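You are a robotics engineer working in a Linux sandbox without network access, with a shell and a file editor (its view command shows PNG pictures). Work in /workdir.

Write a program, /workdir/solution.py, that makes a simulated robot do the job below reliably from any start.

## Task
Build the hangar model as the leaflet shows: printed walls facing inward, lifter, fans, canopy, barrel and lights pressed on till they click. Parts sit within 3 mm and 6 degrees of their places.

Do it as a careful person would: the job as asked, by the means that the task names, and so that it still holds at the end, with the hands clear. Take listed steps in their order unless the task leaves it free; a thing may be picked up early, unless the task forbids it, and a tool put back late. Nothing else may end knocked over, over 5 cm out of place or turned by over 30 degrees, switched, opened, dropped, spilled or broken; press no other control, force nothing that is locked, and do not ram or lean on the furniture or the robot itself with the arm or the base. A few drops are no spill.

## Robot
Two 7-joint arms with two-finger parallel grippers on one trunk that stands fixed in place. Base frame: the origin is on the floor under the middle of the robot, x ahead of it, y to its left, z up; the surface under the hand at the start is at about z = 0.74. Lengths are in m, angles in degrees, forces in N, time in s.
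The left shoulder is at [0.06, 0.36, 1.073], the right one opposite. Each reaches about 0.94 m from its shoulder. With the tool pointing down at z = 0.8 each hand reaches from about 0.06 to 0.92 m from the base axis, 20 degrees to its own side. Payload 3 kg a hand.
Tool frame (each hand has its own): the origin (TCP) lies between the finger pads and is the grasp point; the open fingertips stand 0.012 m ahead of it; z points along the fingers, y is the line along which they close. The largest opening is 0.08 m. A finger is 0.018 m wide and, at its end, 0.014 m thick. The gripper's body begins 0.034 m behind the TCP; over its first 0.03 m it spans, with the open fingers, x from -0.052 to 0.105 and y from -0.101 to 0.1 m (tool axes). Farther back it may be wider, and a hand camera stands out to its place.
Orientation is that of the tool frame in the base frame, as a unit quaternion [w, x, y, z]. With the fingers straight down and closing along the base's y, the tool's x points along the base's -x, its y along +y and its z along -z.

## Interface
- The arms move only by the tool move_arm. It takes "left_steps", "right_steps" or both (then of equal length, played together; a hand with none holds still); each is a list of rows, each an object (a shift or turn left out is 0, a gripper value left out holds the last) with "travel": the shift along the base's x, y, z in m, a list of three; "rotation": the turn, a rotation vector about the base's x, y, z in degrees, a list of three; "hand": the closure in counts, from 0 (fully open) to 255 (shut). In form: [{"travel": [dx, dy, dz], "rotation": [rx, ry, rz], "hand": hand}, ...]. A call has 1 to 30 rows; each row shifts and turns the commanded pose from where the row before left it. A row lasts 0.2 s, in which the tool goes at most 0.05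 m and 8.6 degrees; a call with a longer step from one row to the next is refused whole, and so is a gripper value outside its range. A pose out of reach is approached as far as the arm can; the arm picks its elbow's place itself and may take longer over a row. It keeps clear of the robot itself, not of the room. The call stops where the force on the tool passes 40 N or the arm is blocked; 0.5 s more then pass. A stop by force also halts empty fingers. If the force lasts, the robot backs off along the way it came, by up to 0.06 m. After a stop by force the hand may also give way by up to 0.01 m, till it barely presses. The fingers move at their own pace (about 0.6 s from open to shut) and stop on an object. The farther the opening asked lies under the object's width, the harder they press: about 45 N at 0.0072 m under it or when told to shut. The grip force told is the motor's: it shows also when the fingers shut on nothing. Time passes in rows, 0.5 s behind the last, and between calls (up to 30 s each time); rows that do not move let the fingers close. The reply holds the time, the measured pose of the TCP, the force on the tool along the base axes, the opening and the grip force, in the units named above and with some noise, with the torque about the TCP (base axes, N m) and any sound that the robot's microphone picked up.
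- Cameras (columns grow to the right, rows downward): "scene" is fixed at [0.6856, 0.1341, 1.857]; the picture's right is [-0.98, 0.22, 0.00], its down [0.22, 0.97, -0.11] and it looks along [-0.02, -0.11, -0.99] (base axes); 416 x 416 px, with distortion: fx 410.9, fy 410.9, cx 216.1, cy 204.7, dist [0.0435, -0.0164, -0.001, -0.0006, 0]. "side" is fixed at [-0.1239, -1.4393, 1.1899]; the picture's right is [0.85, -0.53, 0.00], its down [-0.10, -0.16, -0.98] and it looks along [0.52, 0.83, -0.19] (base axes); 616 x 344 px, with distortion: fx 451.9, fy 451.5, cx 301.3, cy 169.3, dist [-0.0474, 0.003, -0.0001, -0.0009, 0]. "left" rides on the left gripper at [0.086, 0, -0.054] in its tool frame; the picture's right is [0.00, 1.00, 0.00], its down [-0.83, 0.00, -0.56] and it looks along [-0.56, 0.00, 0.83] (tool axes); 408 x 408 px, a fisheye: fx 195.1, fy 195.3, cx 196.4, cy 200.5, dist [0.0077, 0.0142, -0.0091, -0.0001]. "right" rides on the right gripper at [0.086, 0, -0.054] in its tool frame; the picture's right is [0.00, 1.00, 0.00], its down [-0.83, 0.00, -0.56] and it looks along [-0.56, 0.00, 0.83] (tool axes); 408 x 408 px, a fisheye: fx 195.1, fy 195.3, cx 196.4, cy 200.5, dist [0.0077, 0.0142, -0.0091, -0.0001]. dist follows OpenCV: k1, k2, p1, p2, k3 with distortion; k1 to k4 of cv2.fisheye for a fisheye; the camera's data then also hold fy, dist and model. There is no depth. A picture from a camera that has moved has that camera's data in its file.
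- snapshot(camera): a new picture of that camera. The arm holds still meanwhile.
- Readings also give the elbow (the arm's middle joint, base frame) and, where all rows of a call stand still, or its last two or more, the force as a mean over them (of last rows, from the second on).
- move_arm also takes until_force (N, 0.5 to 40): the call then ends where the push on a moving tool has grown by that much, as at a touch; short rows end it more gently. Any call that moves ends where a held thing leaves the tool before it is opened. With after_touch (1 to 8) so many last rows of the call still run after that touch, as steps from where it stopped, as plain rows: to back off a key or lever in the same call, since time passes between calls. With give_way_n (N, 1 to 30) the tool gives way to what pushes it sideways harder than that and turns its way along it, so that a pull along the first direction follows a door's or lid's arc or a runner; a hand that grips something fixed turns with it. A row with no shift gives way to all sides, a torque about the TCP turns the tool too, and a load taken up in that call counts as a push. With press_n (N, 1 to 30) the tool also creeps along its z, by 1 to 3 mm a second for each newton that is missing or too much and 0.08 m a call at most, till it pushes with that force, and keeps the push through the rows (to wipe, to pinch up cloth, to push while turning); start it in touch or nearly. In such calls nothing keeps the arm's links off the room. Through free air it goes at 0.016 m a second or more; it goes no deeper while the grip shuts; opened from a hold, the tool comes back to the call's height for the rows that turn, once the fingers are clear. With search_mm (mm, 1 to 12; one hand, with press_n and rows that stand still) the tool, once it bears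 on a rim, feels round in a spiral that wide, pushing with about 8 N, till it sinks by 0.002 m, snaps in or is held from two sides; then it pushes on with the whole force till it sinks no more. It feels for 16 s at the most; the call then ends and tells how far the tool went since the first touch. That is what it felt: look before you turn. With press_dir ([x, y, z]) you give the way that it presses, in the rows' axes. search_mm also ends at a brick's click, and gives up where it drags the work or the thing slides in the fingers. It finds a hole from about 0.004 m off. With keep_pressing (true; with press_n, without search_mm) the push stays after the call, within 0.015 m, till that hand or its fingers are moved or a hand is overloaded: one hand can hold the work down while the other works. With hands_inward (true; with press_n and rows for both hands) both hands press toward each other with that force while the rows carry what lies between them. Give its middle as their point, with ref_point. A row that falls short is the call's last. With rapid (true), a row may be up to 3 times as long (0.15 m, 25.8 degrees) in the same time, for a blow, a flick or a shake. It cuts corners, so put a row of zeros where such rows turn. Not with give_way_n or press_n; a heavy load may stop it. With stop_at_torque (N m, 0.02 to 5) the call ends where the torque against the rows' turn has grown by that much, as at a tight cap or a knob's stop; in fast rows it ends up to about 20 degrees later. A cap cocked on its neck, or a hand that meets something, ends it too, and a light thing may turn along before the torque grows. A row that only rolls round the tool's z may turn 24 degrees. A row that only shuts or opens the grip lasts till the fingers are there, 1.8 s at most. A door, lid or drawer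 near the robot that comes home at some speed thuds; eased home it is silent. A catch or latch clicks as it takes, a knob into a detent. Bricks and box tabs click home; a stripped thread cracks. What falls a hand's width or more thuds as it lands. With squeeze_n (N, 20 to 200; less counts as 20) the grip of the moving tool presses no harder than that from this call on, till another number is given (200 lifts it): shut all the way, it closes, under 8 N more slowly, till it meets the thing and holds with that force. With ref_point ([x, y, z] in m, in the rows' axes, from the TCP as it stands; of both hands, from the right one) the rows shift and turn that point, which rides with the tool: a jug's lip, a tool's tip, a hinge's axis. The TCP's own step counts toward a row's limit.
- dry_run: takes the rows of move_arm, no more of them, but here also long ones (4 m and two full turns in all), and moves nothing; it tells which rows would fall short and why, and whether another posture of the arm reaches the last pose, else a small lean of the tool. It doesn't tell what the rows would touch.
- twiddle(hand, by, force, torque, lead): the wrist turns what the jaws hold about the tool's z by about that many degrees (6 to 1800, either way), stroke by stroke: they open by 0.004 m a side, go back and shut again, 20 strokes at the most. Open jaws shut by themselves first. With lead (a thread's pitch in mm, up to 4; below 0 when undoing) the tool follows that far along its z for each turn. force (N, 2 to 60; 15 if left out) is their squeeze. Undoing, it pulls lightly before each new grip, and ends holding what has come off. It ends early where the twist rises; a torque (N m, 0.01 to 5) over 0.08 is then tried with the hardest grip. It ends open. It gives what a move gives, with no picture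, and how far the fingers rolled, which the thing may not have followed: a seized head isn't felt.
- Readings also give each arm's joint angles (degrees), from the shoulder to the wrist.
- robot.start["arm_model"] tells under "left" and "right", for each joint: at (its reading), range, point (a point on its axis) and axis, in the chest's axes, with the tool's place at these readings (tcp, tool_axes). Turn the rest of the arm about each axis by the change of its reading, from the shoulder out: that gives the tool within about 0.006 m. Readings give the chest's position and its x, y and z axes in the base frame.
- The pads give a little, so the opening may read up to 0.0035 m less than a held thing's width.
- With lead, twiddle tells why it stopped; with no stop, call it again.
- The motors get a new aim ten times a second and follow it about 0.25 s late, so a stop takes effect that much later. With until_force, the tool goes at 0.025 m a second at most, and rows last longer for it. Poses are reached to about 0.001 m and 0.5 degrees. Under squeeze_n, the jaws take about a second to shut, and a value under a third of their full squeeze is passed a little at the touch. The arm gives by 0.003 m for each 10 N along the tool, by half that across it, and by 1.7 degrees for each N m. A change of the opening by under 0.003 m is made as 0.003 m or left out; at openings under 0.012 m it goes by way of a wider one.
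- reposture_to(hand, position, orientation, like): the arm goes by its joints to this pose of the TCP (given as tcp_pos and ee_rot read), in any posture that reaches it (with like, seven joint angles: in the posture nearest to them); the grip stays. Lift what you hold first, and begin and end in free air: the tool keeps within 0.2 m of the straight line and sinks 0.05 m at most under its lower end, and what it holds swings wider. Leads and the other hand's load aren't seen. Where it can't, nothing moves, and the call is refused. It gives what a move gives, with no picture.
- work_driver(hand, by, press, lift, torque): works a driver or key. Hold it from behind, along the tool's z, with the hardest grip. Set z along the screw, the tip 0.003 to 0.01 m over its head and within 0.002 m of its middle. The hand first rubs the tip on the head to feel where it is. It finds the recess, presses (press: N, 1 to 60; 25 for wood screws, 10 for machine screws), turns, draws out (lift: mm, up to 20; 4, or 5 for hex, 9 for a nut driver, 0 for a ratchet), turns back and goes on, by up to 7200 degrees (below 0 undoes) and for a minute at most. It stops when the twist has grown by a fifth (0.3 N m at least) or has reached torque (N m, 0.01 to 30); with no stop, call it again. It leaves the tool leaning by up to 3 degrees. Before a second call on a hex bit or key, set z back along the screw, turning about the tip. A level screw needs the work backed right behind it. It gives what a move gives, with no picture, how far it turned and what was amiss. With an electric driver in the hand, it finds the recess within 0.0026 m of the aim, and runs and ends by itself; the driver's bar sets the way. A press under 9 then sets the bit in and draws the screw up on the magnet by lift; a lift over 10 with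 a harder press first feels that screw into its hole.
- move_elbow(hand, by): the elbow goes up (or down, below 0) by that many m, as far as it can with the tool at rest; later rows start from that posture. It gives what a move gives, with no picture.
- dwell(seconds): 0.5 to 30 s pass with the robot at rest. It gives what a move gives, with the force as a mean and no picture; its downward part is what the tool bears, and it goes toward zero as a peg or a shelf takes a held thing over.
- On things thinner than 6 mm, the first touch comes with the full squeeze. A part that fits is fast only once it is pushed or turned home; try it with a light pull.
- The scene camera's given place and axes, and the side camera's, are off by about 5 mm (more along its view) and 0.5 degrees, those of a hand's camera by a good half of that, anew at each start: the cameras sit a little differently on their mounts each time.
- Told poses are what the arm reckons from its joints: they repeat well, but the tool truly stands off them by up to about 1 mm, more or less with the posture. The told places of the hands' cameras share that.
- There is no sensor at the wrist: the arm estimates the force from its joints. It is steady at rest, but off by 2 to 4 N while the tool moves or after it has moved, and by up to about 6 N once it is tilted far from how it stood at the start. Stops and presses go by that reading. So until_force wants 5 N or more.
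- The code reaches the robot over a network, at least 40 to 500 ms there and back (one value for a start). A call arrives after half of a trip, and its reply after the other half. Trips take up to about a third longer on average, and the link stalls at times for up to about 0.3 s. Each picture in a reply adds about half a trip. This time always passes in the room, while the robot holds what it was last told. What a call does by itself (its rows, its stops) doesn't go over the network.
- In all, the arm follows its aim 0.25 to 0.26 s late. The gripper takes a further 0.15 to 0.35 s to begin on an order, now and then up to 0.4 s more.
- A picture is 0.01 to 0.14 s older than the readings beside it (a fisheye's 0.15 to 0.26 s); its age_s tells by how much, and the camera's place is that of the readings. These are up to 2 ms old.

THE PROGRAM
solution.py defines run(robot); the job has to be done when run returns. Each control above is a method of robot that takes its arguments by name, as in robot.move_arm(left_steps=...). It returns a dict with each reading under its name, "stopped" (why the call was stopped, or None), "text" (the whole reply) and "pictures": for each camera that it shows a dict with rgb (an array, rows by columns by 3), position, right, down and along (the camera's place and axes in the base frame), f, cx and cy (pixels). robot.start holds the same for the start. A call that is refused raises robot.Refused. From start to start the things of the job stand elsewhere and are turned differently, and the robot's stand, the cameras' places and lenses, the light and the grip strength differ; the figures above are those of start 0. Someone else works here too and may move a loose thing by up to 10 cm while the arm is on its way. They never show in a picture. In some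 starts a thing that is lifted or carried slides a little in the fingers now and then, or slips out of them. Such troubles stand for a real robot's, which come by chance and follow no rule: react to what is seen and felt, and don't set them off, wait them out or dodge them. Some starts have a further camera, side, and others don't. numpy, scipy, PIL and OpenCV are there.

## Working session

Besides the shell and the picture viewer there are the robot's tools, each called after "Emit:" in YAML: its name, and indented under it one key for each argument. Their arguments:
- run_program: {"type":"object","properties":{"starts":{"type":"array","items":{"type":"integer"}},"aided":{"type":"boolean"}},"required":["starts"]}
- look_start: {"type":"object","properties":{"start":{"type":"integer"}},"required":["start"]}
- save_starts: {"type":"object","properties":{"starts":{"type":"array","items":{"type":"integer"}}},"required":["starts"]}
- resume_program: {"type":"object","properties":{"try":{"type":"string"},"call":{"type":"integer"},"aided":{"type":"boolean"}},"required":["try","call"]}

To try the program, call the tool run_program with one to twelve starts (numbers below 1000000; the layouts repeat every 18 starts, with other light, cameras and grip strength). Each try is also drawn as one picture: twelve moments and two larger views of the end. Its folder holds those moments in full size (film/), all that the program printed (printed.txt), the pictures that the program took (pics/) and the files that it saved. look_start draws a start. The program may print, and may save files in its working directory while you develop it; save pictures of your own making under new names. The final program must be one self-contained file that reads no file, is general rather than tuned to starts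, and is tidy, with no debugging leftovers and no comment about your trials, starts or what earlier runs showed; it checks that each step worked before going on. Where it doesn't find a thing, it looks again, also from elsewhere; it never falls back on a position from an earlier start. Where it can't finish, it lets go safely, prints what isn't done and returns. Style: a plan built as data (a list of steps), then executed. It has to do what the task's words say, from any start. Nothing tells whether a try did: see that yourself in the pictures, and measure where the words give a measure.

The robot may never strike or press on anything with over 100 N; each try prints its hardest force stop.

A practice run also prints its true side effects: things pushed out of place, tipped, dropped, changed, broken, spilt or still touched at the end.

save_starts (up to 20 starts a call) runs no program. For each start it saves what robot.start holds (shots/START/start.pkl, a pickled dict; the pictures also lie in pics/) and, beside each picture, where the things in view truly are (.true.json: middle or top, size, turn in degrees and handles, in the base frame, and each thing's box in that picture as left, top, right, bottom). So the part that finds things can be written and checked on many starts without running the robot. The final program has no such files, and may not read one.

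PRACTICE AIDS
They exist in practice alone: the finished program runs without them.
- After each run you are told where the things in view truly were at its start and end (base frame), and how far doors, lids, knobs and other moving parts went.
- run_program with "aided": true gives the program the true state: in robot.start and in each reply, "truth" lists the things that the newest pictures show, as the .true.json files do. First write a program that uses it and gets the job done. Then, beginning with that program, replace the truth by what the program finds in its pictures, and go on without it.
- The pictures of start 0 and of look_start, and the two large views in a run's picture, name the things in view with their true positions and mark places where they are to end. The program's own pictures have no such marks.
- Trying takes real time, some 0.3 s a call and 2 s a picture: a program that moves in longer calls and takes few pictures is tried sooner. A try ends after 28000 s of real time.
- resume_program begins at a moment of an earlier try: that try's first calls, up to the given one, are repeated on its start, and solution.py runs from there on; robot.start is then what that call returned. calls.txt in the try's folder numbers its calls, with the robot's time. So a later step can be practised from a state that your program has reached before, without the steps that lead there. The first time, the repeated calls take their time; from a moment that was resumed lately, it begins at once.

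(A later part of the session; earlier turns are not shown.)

```bash
cd /workdir && sed -n 48,250p src/p8_build.py
```

```text
# ---------------------------------------------------------------- doing it

class Builder:
    def __init__(self, robot):
        self.arms = [Arm(robot, hand) for hand in HANDS]
        self.bench, self.searches, self.doubts, self.flaws = None, 0, [], []

    # ---- getting about

    def outline(self, arm):
        points = [BODY_POINTS, finger_points(arm.opening)]
        return np.vstack(points + ([apply(arm.grasp, arm.load.kind.shape.skin)] if arm.load else []))

    def clear_heights(self, arm, poses, ground=0):
        """For each tool pose: the height from which on it keeps well clear of everything, and above that ground."""
        relief, outline = self.bench.relief(arm.load), self.outline(arm)
        bodies = (np.vstack([apply(T, outline), arm.joint_points(T)]) for T in poses)
        return np.array([T[2, 3] + max(0.014 - relief.clearance(body, 15), ground - body[:, 2].min())
                         for T, body in zip(poses, bodies)])

    def lifted(self, arm, T):
        return raised(T, self.clear_heights(arm, [T])[0])

    def route(self, arm, goal):
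        """A way that rises, crosses at a clear height and sinks toward the goal: straight, or nearer the arm's home."""
        ground = TALLEST_PART * (np.linalg.norm((goal - arm.aim)[:2, 3]) > 0.03)
        inward = [shifted(T, (arm.home - T)[:3, 3] * (0.6, 0.6, 0)) for T in (arm.aim, goal)]
        upright = [tool_pose(T[:3, 3], arm.posture(T)[2]) for T in inward]
        for stops in ([arm.aim, *middle, goal] for middle in ([], upright, inward)):
            path = [arm.aim] + [T for A, B in zip(stops, stops[1:]) for T in arm.between(A, B, 0.012, 5)]
            height = self.clear_heights(arm, path, ground).max()
            route = [raised(T, height) for T in stops] + [self.lifted(arm, goal)]
            if height < arm.home[2, 3] and arm.can_follow(route):
                return route
        return None

    def rest(self, but=None):
        for arm in self.arms:
            if arm is not but and gap(arm.aim, arm.home)[0] > 0.02:
                arm.move(*self.route(arm, arm.home) or [raised(arm.aim, 0.95)])
                arm.straighten()

    def go(self, arm, goal):
        """Goes clear of everything to the goal; the last stretch down it feels its way."""
        self.rest(but=arm)
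        route = self.route(arm, goal) or self.rest() or self.route(arm, goal)
        if not route:
            raise Trouble(f"the {arm.hand} arm has no clear way")
        arm.move(*route)
        drop = (route[-1] - goal)[2, 3]
        if drop > MM and arm.feel(-Z * drop, 12, 5 * MM):
            raise Trouble("something is in the way")

    def look_from(self, arm, eye):
        """Takes a picture from as near that place as reach and room allow."""
        eye = np.minimum(eye, (np.inf, arm.chain.fence - 0.025, np.inf))
        way, ahead = unit((arm.home[:3, 3] - eye) * (1, 1, 0)), heading(eye - arm.shoulder)
        for retreat, pitch in itertools.product(np.arange(0, 0.5, 0.02), (0, 15, -15)):
            wish = tool_pose(eye + way * retreat, ahead, pitch) @ pose(-arm.mount[:3, 3])
            if arm.strain(wish[None])[0] < np.inf and arm.posture(wish)[0] < WRIST_REACH - 0.01:
                T = self.lifted(arm, wish)
                if (T - wish)[2, 3] < 0.12 and arm.at_ease(T):
                    self.go(arm, T)
                    break
        return arm.look()

    def nearest_arm(self, point):
        return min(self.arms, key=lambda arm: np.linalg.norm(point - arm.shoulder))

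    # ---- looking

    def spot_base(self, arm):
        for x, y in ((0.68, 0.05), (0.76, 0.12), (0.58, -0.05), (0.7, 0.3)):
            arm.move(tool_pose((x, y * arm.side, 0.97), -20 * arm.side))
            base = find_base(arm.look())
            if base is not None:
                return base
        raise Trouble("the base isn't to be seen")

    def calibrate(self, arm):
        base, views = self.bench.base.pose, []
        for ahead, z, yaw, pitch in CALIBRATION_POSES:
            arm.move(tool_pose((base[0, 3] + ahead, base[1, 3] + 0.02 * arm.side, z), yaw * arm.side, pitch))
            views.append(arm.look())
        found = calibrate(views, base)
        if not found:
            raise Trouble("the views of the base don't agree")
        arm.mount, self.bench.base.pose = arm.mount @ found[0], found[1]
        plate = apply(found[1], BASE.shape.skin[BASE.shape.paint == "grey"])
        arm.grey = np.median(np.vstack([view.colours(plate) for view in views]), 0)
        for view in views:
            view.pose, view.grey = view.tool @ arm.mount, arm.grey
        return views

    def sweep(self, arm, places):
        return [self.look_from(arm, self.bench.middle + (x, y * arm.side, 0.22)) for x, y in places]

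    def survey(self):
        left, right = self.arms
        right.move(right.home)
        self.bench, views = Bench(self.spot_base(left)), []
        for arm in self.arms:
            arm.chain.fence = self.bench.middle[1] + TABLE_HALF_WIDTH - LINK_RADIUS
            views += self.calibrate(arm)[::2] + self.sweep(arm, SWEEPS[0])
            self.rest()
        self.take_stock(views)
        if self.bench.missing():
            self.search()

    def take_stock(self, views):
        """Notes what the views show, and looks closely at what may be a missing part."""
        for hunch in itertools.islice(filter(self.bench.lacks, self.bench.find_missing(views)), 4):
            if self.bench.follow(hunch, self.views_of(hunch)) and self.bench.lacks(hunch):
                self.bench.parts.append(hunch)

    def search(self):
        """Looks over the table from other places than the last time."""
        self.searches += 1
        places, views = SWEEPS[self.searches % len(SWEEPS)], []
        for arm in self.arms:
            arm.grip(FULL_OPENING)
            views += self.sweep(arm, places)
        self.take_stock(views)

    def look_at_base(self):
        arm = self.nearest_arm(self.bench.base.pose[:3, 3])
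        for offset in ((-0.08, 0, 0.22), (-0.02, -0.08, 0.22), (-0.12, 0.08, 0.22)):
            view = self.look_from(arm, self.bench.base.pose[:3, 3] + offset)
            base = find_base(view)
            if base is not None:
                return self.bench.move(self.bench.base, base)
        raise Trouble("the base isn't to be seen")

    def views_of(self, thing):
        """Pictures from two sides and from above. They show an end of a lying part, and a turned wall's print."""
        arm = self.nearest_arm(thing.centre)
        arm.grip(FULL_OPENING)
        back, first = heading(arm.shoulder - thing.centre), 55
        if abs(thing.pose[2, 2]) < 0.7:
            first = wrapped(2 * (heading(thing.pose[:3, 2]) - back)) / 2
        above = thing.centre + Z * (0.1 + 0.6 * thing.kind.shape.radius)
        sides = [turn(Z, back + angle)[:3, 0] * 0.085 for angle in (first, first - np.copysign(110, first))]
        front = thing.pose[:3, 1] * (-0.04, -0.04, 0) * (thing.kind in WALLS and not thing.upright)
        return [self.look_from(arm, above + side) for side in sides + [front]]

    def study(self, part):
        """Looks closely at a loose part, following it if it has moved. One that isn't there counts as missing."""
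        for _ in range(3):
            views, was = self.views_of(part), part.centre
            if not self.bench.follow(part, views):
                break
            if np.linalg.norm(part.centre - was) < 0.02:
                return self.bench.review(views, part)
        self.bench.forget(part)
        raise Trouble(f"the {part.kind.name} isn't where it was")

    # ---- choosing

    def planner(self, part, goal, *without):
        relief = self.bench.relief(part, *without)
        return Planner(self.arms, relief, self.bench.floor, part.kind, goal, self.doubts)

    def plan(self, part, goal, method):
        """What that method of the planner proposes, checked for reach; None if there is nothing."""
        for _ in range(8):
            transfer = method(self.planner(part, goal), part.pose)
            if transfer.cost == np.inf:
                break
            arm, tools = transfer.pick.arm, [transfer.pick.tool, transfer.place.tool]
            self.rest(but=arm)
            failed = [T for T in tools if not arm.can_reach(arm.home, T)]
            self.doubts += [(arm, T, np.inf if failed else RETRY_COST) for T in failed or tools]
            if not failed:
                return transfer
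        return None

    def put_aside(self, part, goal):
        self.study(part)
        transfer = self.plan(part, goal, Planner.aside)
        if transfer:
            self.pick(part, transfer.pick)
            self.set_down(transfer.place)
        return bool(transfer)

    def make_room(self, part, goal):
        """Puts aside a loose part that is in the hand's way, or else drags the part into the open."""
        others = [p for p in self.bench.parts if p is not part and not p.built and p.kind not in WALLS]
        for other in sorted(others, key=lambda p: np.linalg.norm(p.centre - part.centre)):
            ends = np.vstack([part.centre, goal[..., :3, 3]])
            distance = np.linalg.norm(other.centre - ends, axis=1).min() - other.kind.shape.radius
            if distance < 0.12 and self.planner(part, goal, other).next_transfer(part.pose).cost < np.inf:
                if self.put_aside(other, goal):
                    return
        stroke = self.plan(part, goal, Planner.drag)
        if not stroke:
            raise Trouble(f"there is no way to take the {part.kind.name}")
        self.drag(part, stroke)

    # ---- taking and setting down

    def drag(self, part, stroke):
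        arm = stroke.pick.arm
```

```bash
cd /workdir && cat src/p6_plan.py
```

```text
# ---------------------------------------------------------------- room for the hand

TABLE_HALF_WIDTH, TABLE_BEHIND, TABLE_IN_FRONT = 0.62, 0.37, 0.42


class Relief:
    """The height of everything on the table. Beyond the table's sides and back, nothing may go."""
    CELL = 1.5 * MM

    def __init__(self, middle, things):
        self.origin, self.front = middle[:2] - (0.55, TABLE_HALF_WIDTH), middle[0] - TABLE_IN_FRONT + 0.04
        self.grid = ground_grid((self.origin[0], middle[0] + TABLE_BEHIND),
                                (self.origin[1], middle[1] + TABLE_HALF_WIDTH), 0, self.CELL)
        heights = np.full(self.grid.shape[:2], TABLE_Z, np.float32)
        heights[-1] = heights[:, 0] = heights[:, -1] = 2
        for thing in things:
            for solid in thing.kind.shape.solids:
                i, j = self.cells(apply(thing.pose, solid.corners))
                patch = np.s_[max(i.min() - 1, 0):i.max() + 2, max(j.min() - 1, 0):j.max() + 2]
                normals = solid.normals @ thing.pose[:3, :3].T
                rise = np.where(np.abs(normals[:, 2]) < 1e-6, 1e-6, normals[:, 2])
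                offsets = solid.offsets + self.CELL / 2 * np.linalg.norm(normals[:, :2], axis=1)
                cuts = (offsets - (self.grid[patch] - thing.pose[:3, 3]) @ normals.T) / rise
                top, bottom = cuts[..., rise > 0].min(-1), cuts[..., rise < 0].max(-1)
                heights[patch] = np.maximum(heights[patch], np.where(top > bottom, top, 0))
        self.maps = {0: heights}

    def cells(self, points):
        index = np.int32((points[..., :2] - self.origin) / self.CELL + 0.5)
        return tuple(np.clip(index[..., k], 0, self.grid.shape[k] - 1) for k in (0, 1))

    def clearance(self, points, margin):
        """How high the lowest of the points stands over all that is within the margin (mm) of it sideways."""
        if margin not in self.maps:
            size = 2 * round(margin * MM / self.CELL) + 1
            self.maps[margin] = cv2.dilate(self.maps[0], cv2.getStructuringElement(cv2.MORPH_ELLIPSE, (size, size)))
        return (points[..., 2] - self.maps[margin][self.cells(points)]).min(-1)

    def crowding(self, tool, hold):
        """A cost for how little room the hand has here, and how far the fingers may open."""
        body = apply(tool, BODY_POINTS)
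        if self.clearance(body, 3) < 3 * MM or self.clearance(body, 21) < -0.2:
            return np.inf, None
        cost = 1.5 * (self.clearance(body, 7) < 5 * MM) + 0.4 * (self.clearance(body, 15) < 10 * MM)
        cost += 0.6 * (self.clearance(apply(tool, SIGHT_LINE), 1.5) < 0)
        options = [(np.inf, None)]
        for opening in hold.openings:
            fingers, extra = apply(tool, finger_points(hold.width, opening)), 0.5 * (opening < hold.width + 10 * MM)
            free = self.clearance(fingers, 1.5)
            if free > 0.8 * MM:
                extra += 0.3 * (free < 2 * MM) + (self.clearance(fingers, 4.5) < 0.8 * MM)
                options.append((cost + extra, opening))
        return min(options, key=lambda option: option[0])


# ---------------------------------------------------------------- choosing grasps

@dataclass(eq=False)
class Hold:
    """A way to hold a kind of part: the part's pose in the tool's axes. For a pinch the fingers go to the ground."""
    grasp: np.ndarray
    width: float
    openings: list
    cost: float
    pinch: bool = False


def pinches(shape):
    """A lying wall is taken between its top and bottom edges, with the very ends of the fingers."""
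    for face, yaw, x, pitch in itertools.product((90, -90), (0, 180), (0, 20, -20), (15, 0, -15, -35, -45, -55)):
        tool = pose(shape.centre) @ turn(X, face) @ turn(Z, yaw) @ fingertips_at((X * x + Z / 2) * MM, 0, pitch)
        yield Hold(inverse(tool), 2 * shape.centre[2], [FULL_OPENING], abs(x) / 60, True)


@cache
def holds_for(kind):
    holds = list(pinches(kind.shape)) if kind in WALLS else []
    for grip, sign, angle, back in itertools.product(kind.grips, (1, -1), range(0, 360, 10), (0, 2.5, 5, 7, 9)):
        y, z = sign * grip.axis, -X if grip.axis[2] else -Z
        tool = pose(np.array(grip.point) * MM, np.c_[np.cross(y, z), y, z]) @ turn(Y, angle)
        tool = tool @ pose(-Z * (PAD_CENTRE + back * MM))
        if (len(kind.ups) == 1 or grip.axis[2]) and abs(wrapped(angle)) > 30:
            continue
        openings = [opening for opening in np.minimum((grip.width + np.array([16, 8])) * MM, FULL_OPENING)
                    if kind.shape.distance(apply(tool, finger_points(opening))).min() > 2.5 * MM]
        points = apply(tool, np.vstack([BODY_POINTS, finger_points((grip.width + 4) * MM)]))
        points = points[np.linalg.norm(points - kind.shape.centre, axis=1) < kind.shape.radius + 5 * MM]
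        if openings and (kind.shape.distance(points) > 1 * MM).all():
            holds.append(Hold(inverse(tool), grip.width * MM, openings, grip.cost + 0.006 * back ** 2))
    return holds


@dataclass
class Stance:
    """An arm at a part: the part's pose as the hold counts it, and how far the fingers open there."""
    cost: float
    arm: Arm = None
    hold: Hold = None
    part: np.ndarray = None
    opening: float = None

    @property
    def tool(self):
        return self.part @ inverse(self.hold.grasp)


NO_STANCE = Stance(np.inf)


@dataclass
class Transfer:
    """One carry of a part. The cost counts the carries that have to follow it, too."""
    cost: float
    pick: Stance = None
    place: Stance = None
    final: bool = False


NO_TRANSFER = Transfer(np.inf)


def cheapest(options, otherwise):
    return min(options, key=lambda option: option.cost, default=otherwise)


class Planner:
    """Finds how to bring a part to its goal, setting it down on the way to take it anew where needed.

    The goal is a place in the model, or else several stopping places, where the tool may lean more.
    Doubts are extra costs for stances that have failed, each as (arm, tool pose, cost)."""

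    def __init__(self, arms, relief, floor, kind, goal, doubts):
        self.arms, self.relief, self.floor, self.kind, self.doubts = arms, relief, floor, kind, doubts
        self.goals, self.most_lean = goal @ kind.symmetries[:kind.fold], 31 if goal.ndim == 2 else MOST_LEAN
        self.holds = holds_for(kind)
        self.tools = np.array([inverse(hold.grasp) for hold in self.holds])
        self.finals, self.known = {}, {}

    def stance(self, arm, hold, parts):
        """The best of these equal poses of the part to hold it at."""
        tools, best = parts @ inverse(hold.grasp), NO_STANCE
        strains = arm.strain(tools) + 3 * np.abs(tools[:, 2, 1])
        for k in np.argsort(strains):
            if strains[k] >= best.cost or abs(tools[k, 2, 1]) > 0.6:
                break
            if self.relief.clearance(arm.joint_points(tools[k]), 15) < 5 * MM:
                continue
            crowding, opening = self.relief.crowding(tools[k], hold)
            cost = strains[k] + crowding + sum(extra for other, T, extra in self.doubts
                                               if arm is other and np.less(gap(tools[k], T), (0.02, 15)).all())
            if cost < best.cost and arm.at_ease(tools[k]):
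                best = Stance(cost, arm, hold, parts[k], opening)
        return best

    def candidates(self, T):
        """The equal poses of a part at rest, and the holds that come at it from above, the most upright first."""
        if self.kind.fold == ROUND and abs(T[2, 2]) < 0.99:
            T = T @ turn(Z, heading(T[2]))
        parts = T @ self.kind.symmetries
        rising = np.einsum("pi,hij->phj", parts[:, 2, :3], self.tools[:, :3, :3])
        downward = np.where(np.abs(rising[..., 1]) < (0.1 if self.kind.fold == ROUND else 0.6), -rising[..., 2], 0)
        downward = downward.max(0)
        return parts, [self.holds[k] for k in np.argsort(-downward, kind="stable") if downward[k] > 0.55]

    def direct(self, T):
        parts, holds = self.candidates(T)
        best = NO_TRANSFER
        for hold, arm in itertools.product(holds, self.arms):
            lean = np.degrees(np.arccos(np.clip(-self.goals[:, 2, :3] @ hold.grasp[2, :3], -1, 1).max()))
            if lean > self.most_lean or hold.cost + lean / 15 + 1 > best.cost:
                continue
            if (arm, hold) not in self.finals:
                self.finals[arm, hold] = self.stance(arm, hold, self.goals)
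            place = self.finals[arm, hold]
            cost = hold.cost + lean / 15 + place.cost
            if cost + 0.4 < best.cost:
                pick = self.stance(arm, hold, parts)
                best = cheapest([best, Transfer(cost + pick.cost, pick, place, True)], None)
        return best

    def ways_down(self, hold):
        """For each side that the part can be set down on from this hold: a cost, its pose at release and at rest."""
        shape, ways = self.kind.shape, {}
        hand = apply(inverse(hold.grasp), np.vstack([HAND.corners, WRIST.corners]))
        fingers = apply(inverse(hold.grasp), finger_points(hold.width))
        closing, outward = hold.grasp[1, :3], -hold.grasp[2, :3]
        for name, up in enumerate((Z, X, -X, Y, -Y)[:1 if len(self.kind.ups) == 1 else 5]):
            if abs(up @ closing) > 0.1 or up @ outward < 0.3 or (self.kind in WALLS and not up[1]):
                continue
            rest = swung(pose(-shape.centre), swing_onto(up, Z), np.zeros(3))
            for tilt in (0, 10) if self.kind is PILLAR else (0, 10, 20):
                T = swung(rest, np.radians(tilt) * unit(swing_onto(rest[:3, :3] @ outward, Z)), np.zeros(3))
                lows = [apply(T, points)[:, 2].min() for points in (shape.corners, fingers, hand)]
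                drop = max(0.5 * MM, lows[0] - lows[1] + 1.2 * MM, lows[0] - lows[2] + 5.2 * MM)
                lean = np.degrees(np.arccos(min(1, T[2, :3] @ outward)))
                cost = tilt / 15 + drop / (4 * MM) + lean / 40
                if drop < 4 * MM and lean < 52 and cost < ways.get(name, [np.inf])[0]:
                    ways[name] = cost, shifted(T, Z * (drop - lows[0])), rest
        return ways

    def spots(self, near):
        """Free places to set the part down on, with room round them."""
        places, spots = self.relief.grid[150:-130:14, 100:-100:14].reshape(-1, 3).copy(), []
        places[:, 2] = self.floor.height(places)
        disc = np.vstack([circle(r, 0) for r in np.arange(2, min(self.kind.shape.radius / MM + 12, 80), 8)]) * MM
        places = places[self.vacant(places[:, None] + disc)]
        costs = np.linalg.norm(places - near, axis=1) + np.linalg.norm(places - self.goals[0, :3, 3], axis=1)
        for radius in (50, 80, 110):
            costs += np.minimum(-self.relief.clearance(places[:, None] + circle(radius, 0) * MM, 15), 0.03) * 5
        for k in np.argsort(costs):
            if len(spots) < 8 and all(np.linalg.norm(places[k] - spot) > 0.1 for spot in spots):
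                spots.append(places[k])
        return spots

    def vacant(self, points):
        """Whether a patch of bare table or bare mat lies under the points."""
        floor = self.floor.height(points)
        flat = np.concatenate([points[..., :2], floor[..., None]], -1)
        return ((np.ptp(floor, axis=-1) == 0) & (floor.max(-1) < PLATE_Z - 5 * MM)
                & (self.relief.clearance(flat, 7) > -MM) & (points[..., 0].min(-1) > self.relief.front))

    def by_stages(self, T, stages, spots, onward):
        """The best first carry of a way that sets the part down so many times, then goes on as onward says."""
        if not stages:
            return onward(T)
        (parts, holds), options, best = self.candidates(T), {}, NO_TRANSFER
        for hold, arm in itertools.product(holds, self.arms):
            if hold not in self.known:
                self.known[hold] = self.ways_down(hold)
            for name, (cost, release, rest) in self.known[hold].items():
                if hold.cost + cost + 0.4 < options.get((arm, name), [np.inf])[0]:
                    pick = self.stance(arm, hold, parts)
                    if hold.cost + cost + pick.cost < options.get((arm, name), [np.inf])[0]:
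                        options[arm, name] = hold.cost + cost + pick.cost, name, pick, release, rest
        for cost, name, pick, release, rest in options.values():
            for (k, spot), yaw in itertools.product(enumerate(spots), range(0, 360, 45)):
                frame = pose(spot) @ turn(Z, yaw)
                if cost + 0.1 * k + 1.4 > best.cost or not self.vacant(apply(frame @ rest, self.kind.shape.skin)):
                    continue
                place = self.stance(pick.arm, pick.hold, (frame @ release)[None])
                if cost + place.cost + 0.1 * k + 1 < best.cost:
                    key = stages, name, k, yaw % (360 // self.kind.fold) if name == 0 else yaw
                        lying = self.floor.lowered(self.kind.shape.corners, frame @ rest)
                        self.known[key] = self.by_stages(lying, stages - 1, spots, onward).cost
                    best = cheapest([best, Transfer(cost + place.cost + 0.1 * k + self.known[key], pick, place)], None)
        return best

    def next_transfer(self, T):
        best = self.direct(T)
        if best.cost > EASY_COST:
            spots = self.spots(T[:3, 3])
            best = cheapest([best, self.by_stages(T, 1, spots, self.direct)], None)
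            if best.cost == np.inf:
                best = self.by_stages(T, 2, spots[:4], self.direct)
        return best

    def aside(self, T):
        """A carry that only takes the part out of the way."""
        spots = [spot for spot in self.spots(T[:3, 3]) if np.linalg.norm(spot - T[:3, 3]) > 0.15]
        return self.by_stages(T, 1, spots, lambda _: Transfer(1))

    def push(self, point):
        """A stance with the shut fingertips on the point."""
        hold = Hold(inverse(fingertips_at(np.zeros(3))), 0, [0], 0)
        turns = np.array([pose(point) @ turn(Z, yaw) for yaw in range(0, 360, 10)])
        return cheapest([self.stance(arm, hold, turns) for arm in self.arms], None)

    def drag(self, T):
        """For a part with no room to be gripped: a stroke of the shut fingertips on its top, toward the open."""
        shape, best = self.kind.shape, NO_TRANSFER
        skin, hand = apply(T, shape.skin), np.vstack([BODY_POINTS, finger_points(0)])
        top = skin[skin[:, 2] > skin[:, 2].max() - MM]
        long = np.linalg.svd(top - top.mean(0), full_matrices=False)[2][0]
        points = [top.mean(0) + long * np.ptp(top @ long) * k for k in (0, -0.35, 0.35)]
        around = np.vstack([circle(r, 0) for r in (30, 50, 70, 90)]) * MM + top.mean(0)
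        for way in (turn(Z, angle)[:3, 0] * DRAG_LENGTH for angle in range(0, 360, 30)):
            if min(self.relief.clearance(skin + way * k, 0) for k in (0.2, 0.4, 0.6, 0.8, 1.1)) < -2 * MM:
                continue
            hemmed = 10 * np.mean(self.relief.clearance((around + way)[:, None], 7) < 0)
            hemmed += min(self.direct(shifted(T, way)).cost, 10)
            for (k, point), yaw, pitch, arm in itertools.product(enumerate(points), range(0, 360, 15), (0, 15, -15),
                                                                 self.arms):
                tool = fingertips_at(point, yaw, pitch)
                tools = np.array([shifted(tool, way * share) for share in np.linspace(0, 1, 5)])
                cost = hemmed + 0.3 * (k > 0) + arm.strain(tools).max()
                if cost < best.cost and self.relief.clearance(apply(tools, hand), 3).min() > 4 * MM:
                    hold = Hold(inverse(tool) @ T, 0, [0], 0)
                    best = Transfer(cost, Stance(0, arm, hold, T, 0), Stance(0, arm, hold, shifted(T, way), 0))
        return best


EASY_COST = 4.5
DRAG_LENGTH = 0.06
```

```bash
cd /workdir; cat sm.sh lg.sh; cat rv.py; cat t54.py; ls runs/029_start77 | head -30
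```

```text
#!/bin/sh
# sm.sh run from to : plans, troubles, slide results
./lg.sh $1 ${2:-0} ${3:-99999} 400 | awk '/slide_in/{s=1} s&&/= (True|False)/{printf "%s ", ($3=="True"?"IN":"miss"); s=0} / = T[0-9]|= NONE|TROUBLE| plan | drag|STEP|DROPPED|thud/{print substr($0,1,125)}' | sed -E 's/ op[0-9]+//g'
#!/bin/sh
# lg.sh run from to : compact log
d=$(ls -d /workdir/runs/$1* | head -1)
awk -v a=${2:-0} -v b=${3:-99999} '{n=substr($1,2)+0; if(substr($1,1,1)=="#") c=n; if(c>=a&&c<=b) print}' $d/log.txt | grep -v -e ' look v' -e 'fit fitted' -e 'fit sighting' -e ' shows ' | sed -E 's/stopped in row ([0-9]+) \((left|right) hand\): /STOP\1 /; s/the force on the tool changed.*/force/; s/ +/ /g; s/press_dir=\[0, 0, -1\]//; s/until_force/uf/; s/ move / /; s/it sank and bears.*/sank/' | cut -c1-${4:-170}
# helper: load a run's views
exec(open('/workdir/dev.py').read())
import pickle,glob
KINDS = {k.name: k for k in [MAT, BASE, LEAFLET, HOLDER, *WALLS, *KIT]}
SHAPES = {**{k.name: k.shape for k in KINDS.values()}, "post": POST_SHAPE, "palm": PALM, "f1": FINGERS[1], "f2": FINGERS[-1]}
def load(path):
    class Un(pickle.Unpickler):
        def persistent_load(self, p): return {"kind": KINDS, "shape": SHAPES, "robot": {0: None}, "class": globals()}[p[0]][p[1]]
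    return Un(open(path, "rb")).load()
def _vset(v, d):
    v.__dict__.update(d); v.evidences = {}
    v.rgb = cv2.GaussianBlur(np.float32(cv2.imdecode(d["png"], 1)), (0, 0), 0.7)
View.__setstate__=_vset
def _vcopy(v): w = View.__new__(View); w.__dict__.update(v.__dict__); return w
View.__copy__ = _vcopy
def rundir(r): return sorted(glob.glob('/workdir/runs/'+r))[0]
class Views:
    def __init__(s,r): s.raw=load(rundir(r)+'/views.pkl')
    def __len__(s): return len(s.raw)
    def __getitem__(s,k):
        v=View.__new__(View); _vset(v,s.raw[k]); return v
def P(T): return "(%.1f %.1f %.1f y%.1f t%.1f)" % (*T[:3, 3] / MM, heading(T[:3, 0]), np.degrees(np.arccos(np.clip((T[2, 2]), -1, 1))))
def TW(A, B): t = twist_between(A, B); return "[%.2f %.2f %.2f | %.2f %.2f %.2f]" % (*t[:3] / MM, *np.degrees(t[3:]))
def crop(view,point,half=0.03,size=300,g=0.7,label=None):
    c=view.project(np.array(point)); s=size/2/(half/np.linalg.norm(view.pose[:3,3]-point)*view.focal[0])
    M=np.array([[-s,0,size/2+s*c[0]],[0,-s,size/2+s*c[1]]])
    im=gam(np.clip(cv2.warpAffine(view.rgb,M,(size,size),flags=cv2.INTER_CUBIC),0,255)[:,:,::-1],g).copy()
    if label: cv2.putText(im,label,(3,14),0,0.45,(0,255,255),1)
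    return im
def whole(view,size=408,g=0.7,label=None):
    im=cv2.resize(gam(np.clip(view.rgb,0,255)[::-1,::-1,::-1],g).copy(),(size,size))
    if label: cv2.putText(im,label,(3,14),0,0.45,(0,255,255),1)
    return im
def save(ims,cols,name='v/a.png'):
    h=max(i.shape[0] for i in ims); w=max(i.shape[1] for i in ims); rows=-(-len(ims)//cols)
    out=np.zeros((rows*h,cols*w,3),np.uint8)
    for k,i in enumerate(ims): out[k//cols*h:k//cols*h+i.shape[0],k%cols*w:k%cols*w+i.shape[1]]=i
    cv2.imwrite('/workdir/'+name,out)
exec(open('t28.py').read().split("if __name__=='__main__':\n for")[0])
def St(x): return "%s%s c%.1f"%(x.arm.hand,P(x.tool@turn(Y,180)),x.cost)
def Tr(x): return "T%.1f %s > %s %s"%(x.cost,St(x.pick),St(x.place),x.final) if x.pick else "NONE"
if __name__=='__main__':
  ims=[]
  for r,c in (('022_start64',518),('018_start24',715)):
    V=Views(r); vs=[V[k] for k in [k for k in range(len(V)) if V.raw[k]['call']>c][1:4]]
    b=bench_of(vs[0]); w=b.loose(PIPE_WALL)[0]; t0=time.time()
    print(b.follow(w,vs),P(w.pose),w.centre,b.sighting(w,w.pose,vs).paint,b.sighting(w,w.pose,vs).edges,'%.1fs'%(time.time()-t0))
    B=load(rundir('022_start64')+'/trouble518.pkl'); B.bench=b; B.doubts=[]
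    for a in B.arms: a.load=None; a.chain.fence=b.middle[1]+TABLE_HALF_WIDTH-LINK_RADIUS
    b.parts.remove(b.loose(DOOR_WALL)[0])
    for _ in range(4):
        flat = abs(w.pose[2, 1]) > 0.6 or w.pose[2, 2] < -0.3
        t0=time.time(); t=B.planner(w,b.slot_poses(w,(1,3) if flat else (0,))).next_transfer(w.pose); print('  ',Tr(t),'%.1fs'%(time.time()-t0))
        if not t.pick: break
        w.pose=t.place.part
        if w.upright: break
calls.txt
end.pkl
film
film.png
log.txt
pics
printed.txt
solution.py
state10_322.pkl
state11_447.pkl
state12_603.pkl
state5_55.pkl
state6_146.pkl
state7_177.pkl
state8_205.pkl
state9_233.pkl
trouble253.pkl
trouble414.pkl
trouble425.pkl
trouble436.pkl
trouble447.pkl
trouble492.pkl
trouble551.pkl
trouble562.pkl
trouble91.pkl
views.pkl
```

```bash
cd /workdir && cat src/z_debug.py; ./sm.sh 029_start77 0 2000 | cut -c1-220
```

```text
# ================= development only
import pickle, time, traceback, sys, io
np.set_printoptions(precision=2, suppress=True, linewidth=200)
RESUME = None
ONLY = globals().get("ONLY")
DROP = globals().get("DROP")
LOG, VIEWS, DBG = [], [], dict(calls=0, truth=None, clock=0, depth=0)
KINDS = {k.name: k for k in [MAT, BASE, LEAFLET, HOLDER, *WALLS, *KIT]}
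SHAPES = {**{k.name: k.shape for k in KINDS.values()}, "post": POST_SHAPE, "palm": PALM, "f1": FINGERS[1], "f2": FINGERS[-1]}
def log(*a): LOG.append("#%d %s" % (DBG["calls"], "  " * DBG["depth"]) + " ".join(str(x) for x in a))
def P(T): return "(%.1f %.1f %.1f y%.1f t%.1f)" % (*T[:3, 3] / MM, heading(T[:3, 0]), np.degrees(np.arccos(np.clip(abs(T[2, 2]), -1, 1))))
def TW(A, B): t = twist_between(A, B); return "[%.2f %.2f %.2f | %.2f %.2f %.2f]" % (*t[:3] / MM, *np.degrees(t[3:]))
def S(x):
    if isinstance(x, np.ndarray): return P(x) if x.shape == (4, 4) else "poses" if x.ndim > 2 else str(x / MM)
    if isinstance(x, Arm): return x.hand
    if isinstance(x, Thing): return x.kind.name + P(x.pose)
    if isinstance(x, Step): return x.kind.name + str(x.at)
    if isinstance(x, Kind): return x.name
    if isinstance(x, Stance): return "%s%s c%.1f op%.0f" % (x.arm.hand, P(x.tool), x.cost, x.opening / MM) if x.arm else "none"
    if isinstance(x, Transfer): return "T%.1f %s > %s %s" % (x.cost, S(x.pick), S(x.place), x.final) if x.pick else "NONE"
    if isinstance(x, View): return "v%d" % x.n
    if isinstance(x, (list, tuple)): return "[" + " ".join(S(y) for y in x[:6]) + "]"
    if callable(x): return x.__name__
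    if isinstance(x, float): return "%.4g" % x
    return str(x)
class Pk(pickle.Pickler):
    def persistent_id(self, o):
        if isinstance(o, Kind): return ("kind", o.name)
        if isinstance(o, Shape): return ("shape", next(n for n, s in SHAPES.items() if s is o))
        if isinstance(o, Spy): return ("robot", 0)
        if isinstance(o, type) and o.__name__ in globals() and o.__module__ == __name__: return ("class", o.__name__)
def dump(o, path):
    with open(path, "wb") as f: Pk(f).dump(o)
def load(path, robot=None):
    class Un(pickle.Unpickler):
        def persistent_load(self, p): return {"kind": KINDS, "shape": SHAPES, "robot": {0: robot}, "class": globals()}[p[0]][p[1]]
    return Un(open(path, "rb")).load()
def _vstate(v):
    d = {k: x for k, x in v.__dict__.items() if k not in ("rgb", "evidences")}; return d
def _vset(v, d):
    v.__dict__.update(d); v.evidences = {}
    v.rgb = cv2.GaussianBlur(np.float32(cv2.imdecode(d["png"], 1)), (0, 0), 0.7)
View.__getstate__, View.__setstate__ = _vstate, _vset
def _vcopy(v): w = View.__new__(View); w.__dict__.update(v.__dict__); return w
View.__copy__ = _vcopy
class Spy:
    def __init__(self, robot): self._r = robot; self.start = robot.start; self.Refused = robot.Refused
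    def __getattr__(self, name):
        def call(**kw):
            r = getattr(self._r, name)(**kw); DBG["calls"] += 1
            if name == "snapshot": DBG["truth"] = r.get("truth"); DBG["pic"] = r["pictures"][kw["camera"]]
            elif name == "dry_run":
                if "fall short" in r["text"]: log("dry", r["text"][:200])
            else:
                h = kw.get("hand") or ("left" if "left_steps" in kw else "right"); rows = kw.get(h + "_steps", []); DBG["clock"] = r["clock"]
                d = np.sum([x.get("travel", [0, 0, 0]) for x in rows], 0) / MM
                log(".", h[0], name[:4], len(rows), d, *[f"{k}={v}" for k, v in kw.items() if "steps" not in k], *["hand=%d" % x["hand"] for x in rows[:1] if "hand" in x], "->", np.array(r[h + "_tcp_pos"]) / MM,
                    "F", r[h + "_ft_force"], "op%.1f" % (r[h + "_opening"] / MM), "ELBOW%s" % r[h + "_elbow"] if abs(r[h + "_elbow"][1]) > 0.42 or r[h + "_elbow"][2] < 1.03 else "", r.get("heard") or "", (r["stopped"] or "")[:110])
            return r
        return call
def trace(cls, name):
    f = getattr(cls, name, None)
    if f is None: return
    def g(self, *a, **k):
        log(name, *map(S, a)); DBG["depth"] += 1; t0 = time.process_time()
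        try: r = f(self, *a, **k)
        except Trouble as e:
            if not getattr(e, "told", 0):
                e.told = 1; log("TROUBLE", e); print("#%d trouble: %s" % (DBG["calls"], e)); dump(DBG["builder"], "trouble%d.pkl" % DBG["calls"])
            raise
        finally: DBG["depth"] -= 1
        if r is not None: log("=", S(r), "%.1fs" % (time.process_time() - t0))
        return r
    setattr(cls, name, g)
_look = Arm.look
def look(self, *a):
    v = _look(self, *a); v.n, v.call, v.truth, v.hand = len(VIEWS), DBG["calls"], DBG["truth"], self.hand
    v.png = cv2.imencode(".png", np.uint8(DBG["pic"]["rgb"]))[1]; v.tag = sys._getframe(1).f_code.co_name
    b = DBG["builder"].bench; v.things = [(t.kind, t.pose.copy(), t.built) for t in b.things(self.load)] if b else []
    v.held = (self.load.kind, self.grasp.copy()) if self.load else None
    VIEWS.append(_vstate(v)); log("look v%d" % v.n); return v
Arm.look = look
_fit = fit_edges
def fit_edges(views, shape, T, *a, **k):
    R, share = _fit(views, shape, T, *a, **k); who = sys._getframe(1).f_code.co_name
    if DBG.get("builder") and who not in ("judged", "refits", "resting_pose", "fitted", "<listcomp>", "<genexpr>", "calibrate", "find_base", "fallen_fits", "follow_wall", "sighting"):
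        log("fit", who, next((n for n, s in SHAPES.items() if s is shape), "?"), P(R), TW(T, R), "%.2f" % share)
    return R, share
for _n in "resting_pose twist_of press_home draw_nearer put_aside survey search study plan pick set_down fit insert let_go calibrate free_hands slide_in make_room drag look_at_base".split(): trace(Builder, _n)
for _n in "follow find_missing shows".split(): trace(Bench, _n)
_sl = Builder.sight_load
def sight_load(self, arm, view, *a):
    g = arm.grasp; r = _sl(self, arm, view, *a); log("load v%d" % view.n, TW(inverse(g), inverse(arm.grasp)), r); return r
Builder.sight_load = sight_load
_init = Builder.__init__
def init(self, robot):
    DBG["builder"] = self
    if RESUME:
        self.__dict__.update(load("/workdir/" + RESUME, robot).__dict__); self.survey = lambda: None
        DBG["calls"] = int(RESUME.split("_")[-1][:-4])
        del PLAN[:int(RESUME.split("state")[1].split("_")[0])]
    else: _init(self, robot)
    if ONLY: PLAN[:] = [ALL[k] for k in ONLY]
    if DROP == "random":
        rng = np.random.default_rng(int(1e4 * sum(robot.start["left_tcp_pos"]) + robot.start["pictures"]["scene"]["rgb"].sum()))
        globals()["DROP"] = {k.name: (rng.uniform(0.05, 0.75), 0) for k in WALLS}
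Builder.__init__ = init
_do, ALL = Builder.do, list(PLAN)
def do(self, step):
    self.__dict__.pop("survey", None)
    k = next(i for i, s in enumerate(ALL) if s is step); dump(self, "state%d_%d.pkl" % (k, DBG["calls"]))
    if k == 0: log("PARTS", *["\n      " + S(t) for t in self.bench.things()])
    log("STEP", k, S(step), "clock %.0f" % DBG["clock"]); return _do(self, step) or bool(ONLY)
Builder.do = do
_fit2 = Builder.fit
def fit2(self, step, stance):
    if DROP and step.kind.name in DROP:
        f, dz = DROP.pop(step.kind.name); arm = stance.arm
        A, B = raised(arm.aim, 0.93 + dz), raised(stance.tool, 0.93 + dz); ps = arm.between(A, B, 0.003)
        arm.move(A, ps[int(f * (len(ps) - 1))]); arm.grip(0.02); arm.grip(0); log("DROPPED"); raise Trouble("dropped")
    return _fit2(self, step, stance)
Builder.fit = fit2
_run = run
def run(robot):
    t0 = time.time()
    try: _run(Spy(robot))
    except Exception: log(traceback.format_exc()); print(traceback.format_exc()[-250:])
    finally:
        open("log.txt", "w").write("\n".join(LOG)); dump(VIEWS, "views.pkl")
        if DBG.get("builder"): dump(DBG["builder"], "end.pkl")
        print("calls", DBG["calls"], "views", len(VIEWS), "clock", DBG["clock"], "real %.0f cpu %.0f" % (time.time() - t0, time.process_time()))
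#55 STEP 5 base(0, 0, 0) clock 90
#62 plan pillar(639.0 1.0 750.1 y53.6 t0.0) (718.1 6.2 765.8 y-89.9 t0.1) aside
#64 = T2.2 left(639.0 1.0 810.6 y143.6 t0.0) c0.6 > left(477.1 -64.8 801.0 y135.0 t0.0) c0.5 False 2.0s
#86 plan light(640.0 -87.4 749.9 y-13.5 t0.0) (718.1 6.2 765.8 y-89.9 t0.1) aside
#88 = T2.4 right(640.0 -87.4 766.4 y-148.5 t0.0) c0.6 > right(540.1 61.2 757.0 y-135.0 t0.0) c0.6 False 1.0s
#91 TROUBLE the light isn't where it was
#111 plan light(658.0 -2.9 749.9 y13.4 t0.1) (718.1 6.2 765.6 y-89.9 t0.1) aside
#115 = T2.6 left(658.0 -2.9 766.4 y178.4 t0.1) c0.7 > left(477.1 145.2 757.0 y135.0 t0.0) c0.6 False 1.2s
#130 plan base(763.1 10.0 765.6 y-89.9 t0.1) (718.1 6.2 765.6 y-89.9 t0.1) direct
#132 = T4.7 left(822.0 10.0 825.8 y-180.0 t19.9) c2.2 > left(777.0 6.1 825.8 y-180.0 t19.9) c1.2 True 0.6s
#146 STEP 6 pillar(-95, -35, 0) clock 307
#153 plan pillar(476.2 -64.7 740.3 y135.5 t0.0) (684.1 101.5 765.3 y-89.8 t0.0) next_transfer
#157 = T1.3 left(476.2 -64.7 805.8 y135.5 t0.0) c0.5 > left(684.1 101.6 830.8 y-179.8 t0.0) c0.6 True 0.2s
IN #177 STEP 7 pillar(-95, 60, 0) clock 371
#186 plan pillar(616.0 385.9 749.9 y97.5 t0.0) (779.7 101.5 765.0 y-89.8 t0.1) next_transfer
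#188 = T1.9 left(616.0 385.8 815.4 y-172.5 t0.0) c0.5 > left(779.7 101.6 830.5 y-179.8 t0.1) c1.2 True 0.1s
IN #205 STEP 8 pillar(0, 60, 0) clock 426
#214 plan pillar(706.1 193.9 750.1 y152.9 t0.0) (779.9 6.7 765.1 y-89.9 t0.2) next_transfer
#216 = T3.7 left(706.9 195.5 817.4 y62.9 t10.0) c1.1 > left(778.2 6.8 832.4 y-179.9 t9.9) c1.6 True 0.7s
IN #233 STEP 9 pillar(95, 60, 0) clock 487
#242 plan pillar(577.7 328.0 750.8 y-80.3 t90.0) (780.0 -88.0 765.7 y-89.9 t0.2) next_transfer
#244 = T7.7 left(569.8 324.1 758.2 y-153.8 t30.0) c1.3 > left(479.0 0.1 804.0 y45.0 t50.0) c2.0 False 3.8s
#253 . l 30 [ -90.63 -324.57 115.88] -> [541.8 225.1 899.5] F [0.5, -1.5, -0.8].0 thud STOP13 the held thing left the too
#253 TROUBLE the left arm: STOP13 the held thing left the tool; the commanded pose is now the measured one
#271 plan pillar(544.6 99.1 751.1 y-169.2 t81.6) (780.2 -87.8 765.1 y-89.9 t0.1) next_transfer
#275 = T7.8 right(549.5 100.3 759.9 y12.9 t48.4) c2.1 > right(482.8 -7.5 804.2 y-45.0 t50.0) c2.0 False 4.5s
#299 plan pillar(479.0 -3.5 740.2 y-134.8 t0.0) (780.2 -87.8 765.1 y-89.9 t0.1) next_transfer
#301 = T2.0 right(479.1 -3.5 805.7 y-134.8 t0.0) c0.5 > right(780.3 -87.9 830.6 y-179.9 t0.1) c1.3 True 0.2s
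IN #322 STEP 10 door wall(47.5, 60, 0) clock 688
#332 plan door wall(745.8 285.1 756.1 y-90.0 t0.0) (779.7 -39.9 765.6 y-89.8 t0.2) next_transfer
#334 = T6.2 left(745.8 286.3 815.4 y90.0 t20.0) c1.3 > left(779.7 -38.9 824.9 y90.2 t19.8) c3.5 True 0.3s
#344 . l 4 [0. 0. 0.] hand=191 -> [752.1 222.7 929. ] F [0.7, -1.2, -1.6].2 thud 
#345 DROPPED
#363 plan door wall(681.6 218.9 751.0 y91.5 t69.4) poses next_transfer
#363 plan door wall(681.6 218.9 751.0 y91.5 t69.4) poses drag
#365 = T10.6 left(743.5 226.1 787.7 y165.0 t0.0) c0.0 > left(691.6 256.1 787.7 y165.0 t0.0) c0.0 False 0.4s
#365 drag door wall(681.6 218.9 751.0 y91.5 t69.4) T10.6 left(743.5 226.1 787.7 y165.0 t0.0) c0.0 > left(691.6 256.1 787.
#388 plan door wall(736.7 227.1 757.5 y-84.9 t84.6) poses next_transfer
#388 plan door wall(736.7 227.1 757.5 y-84.9 t84.6) poses drag
#390 = T11.6 left(735.2 205.4 770.5 y-135.0 t0.0) c0.0 > left(675.2 205.4 770.5 y-135.0 t0.0) c0.0 False 0.5s
#390 drag door wall(736.7 227.1 757.5 y-84.9 t84.6) T11.6 left(735.2 205.4 770.5 y-135.0 t0.0) c0.0 > left(675.2 205.4 77
#414 plan door wall(660.3 220.5 751.3 y96.1 t89.9) poses next_transfer
#414 plan door wall(660.3 220.5 751.3 y96.1 t89.9) poses drag
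#414 TROUBLE there is no way to take the door wall
#425 plan door wall(660.3 220.6 751.2 y96.2 t89.9) poses next_transfer
#425 plan door wall(660.3 220.6 751.2 y96.2 t89.9) poses drag
#425 TROUBLE there is no way to take the door wall
#436 plan door wall(660.3 220.4 751.3 y96.2 t89.9) poses next_transfer
#436 plan door wall(660.3 220.4 751.3 y96.2 t89.9) poses drag
#436 TROUBLE there is no way to take the door wall
#447 plan door wall(660.2 220.4 751.3 y96.1 t89.8) poses next_transfer
#447 plan door wall(660.2 220.4 751.3 y96.1 t89.8) poses drag
#447 TROUBLE there is no way to take the door wall
#447 STEP 11 pipe wall(-95, 12.5, 0) clock 1006
#456 plan pipe wall(797.8 285.1 756.1 y-90.0 t0.0) (732.1 101.6 765.1 y0.1 t0.1) next_transfer
#458 = T1.6 left(797.8 285.1 818.1 y90.0 t0.0) c0.9 > left(732.3 101.6 827.1 y-179.9 t0.1) c0.7 True 0.1s
#492 TROUBLE the pipe wall isn't where it was
#551 plan pipe wall(660.1 220.4 751.3 y96.2 t90.0) poses next_transfer
#551 plan pipe wall(660.1 220.4 751.3 y96.2 t90.0) poses drag
#551 TROUBLE there is no way to take the pipe wall
#562 plan pipe wall(660.3 220.5 751.0 y96.3 t89.9) poses next_transfer
#562 plan pipe wall(660.3 220.5 751.0 y96.3 t89.9) poses drag
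#562 TROUBLE there is no way to take the pipe wall
#580 plan pipe wall(800.5 283.3 756.1 y-88.6 t3.9) (732.6 101.9 765.3 y0.0 t0.1) next_transfer
#582 = T2.7 left(804.7 283.0 818.0 y-88.6 t3.9) c1.6 > left(732.7 101.8 827.3 y0.0 t0.1) c1.0 True 0.5s
IN #603 STEP 12 window wall(-47.5, 60, 0) clock 1400
#612 plan window wall(849.6 284.9 756.0 y-90.1 t0.0) (779.7 54.2 765.7 y-89.9 t0.2) next_transfer
#614 = T3.9 left(849.6 284.9 818.0 y89.9 t0.0) c2.1 > left(779.5 54.2 827.7 y90.1 t0.2) c1.7 True 0.3s
#624 . l 4 [0. 0. 0.] hand=191 -> [813.3 162.2 930.8] F [-0.6, -1.7, 1.4].2 thud 
#625 DROPPED
#643 plan window wall(752.5 156.0 761.6 y100.6 t87.7) poses next_transfer
#645 = T9.3 left(782.4 183.7 768.8 y100.6 t10.8) c1.2 > left(463.0 12.3 754.5 y135.0 t0.0) c0.6 False 0.8s
#668 plan window wall(501.1 21.5 741.5 y-45.3 t89.9) poses next_transfer
#672 = T6.8 left(478.5 -3.9 756.9 y134.7 t45.4) c2.1 > left(783.6 283.6 797.7 y-179.1 t45.1) c1.7 True 1.1s
IN #701 plan window wall(803.0 247.8 796.2 y131.0 t89.8) poses next_transfer
#703 = T6.9 left(799.1 310.2 801.9 y93.7 t49.8) c2.2 > left(748.2 275.0 817.6 y92.7 t40.1) c1.8 True 0.6s
miss IN #744 plan window wall(748.7 280.1 756.3 y93.3 t0.0) (780.0 54.6 765.2 y-89.9 t0.1) next_transfer
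#746 = T3.1 left(748.7 280.1 818.3 y-86.7 t0.0) c0.9 > left(780.0 54.6 827.2 y90.1 t0.1) c2.2 True 0.2s
miss miss miss IN 
```

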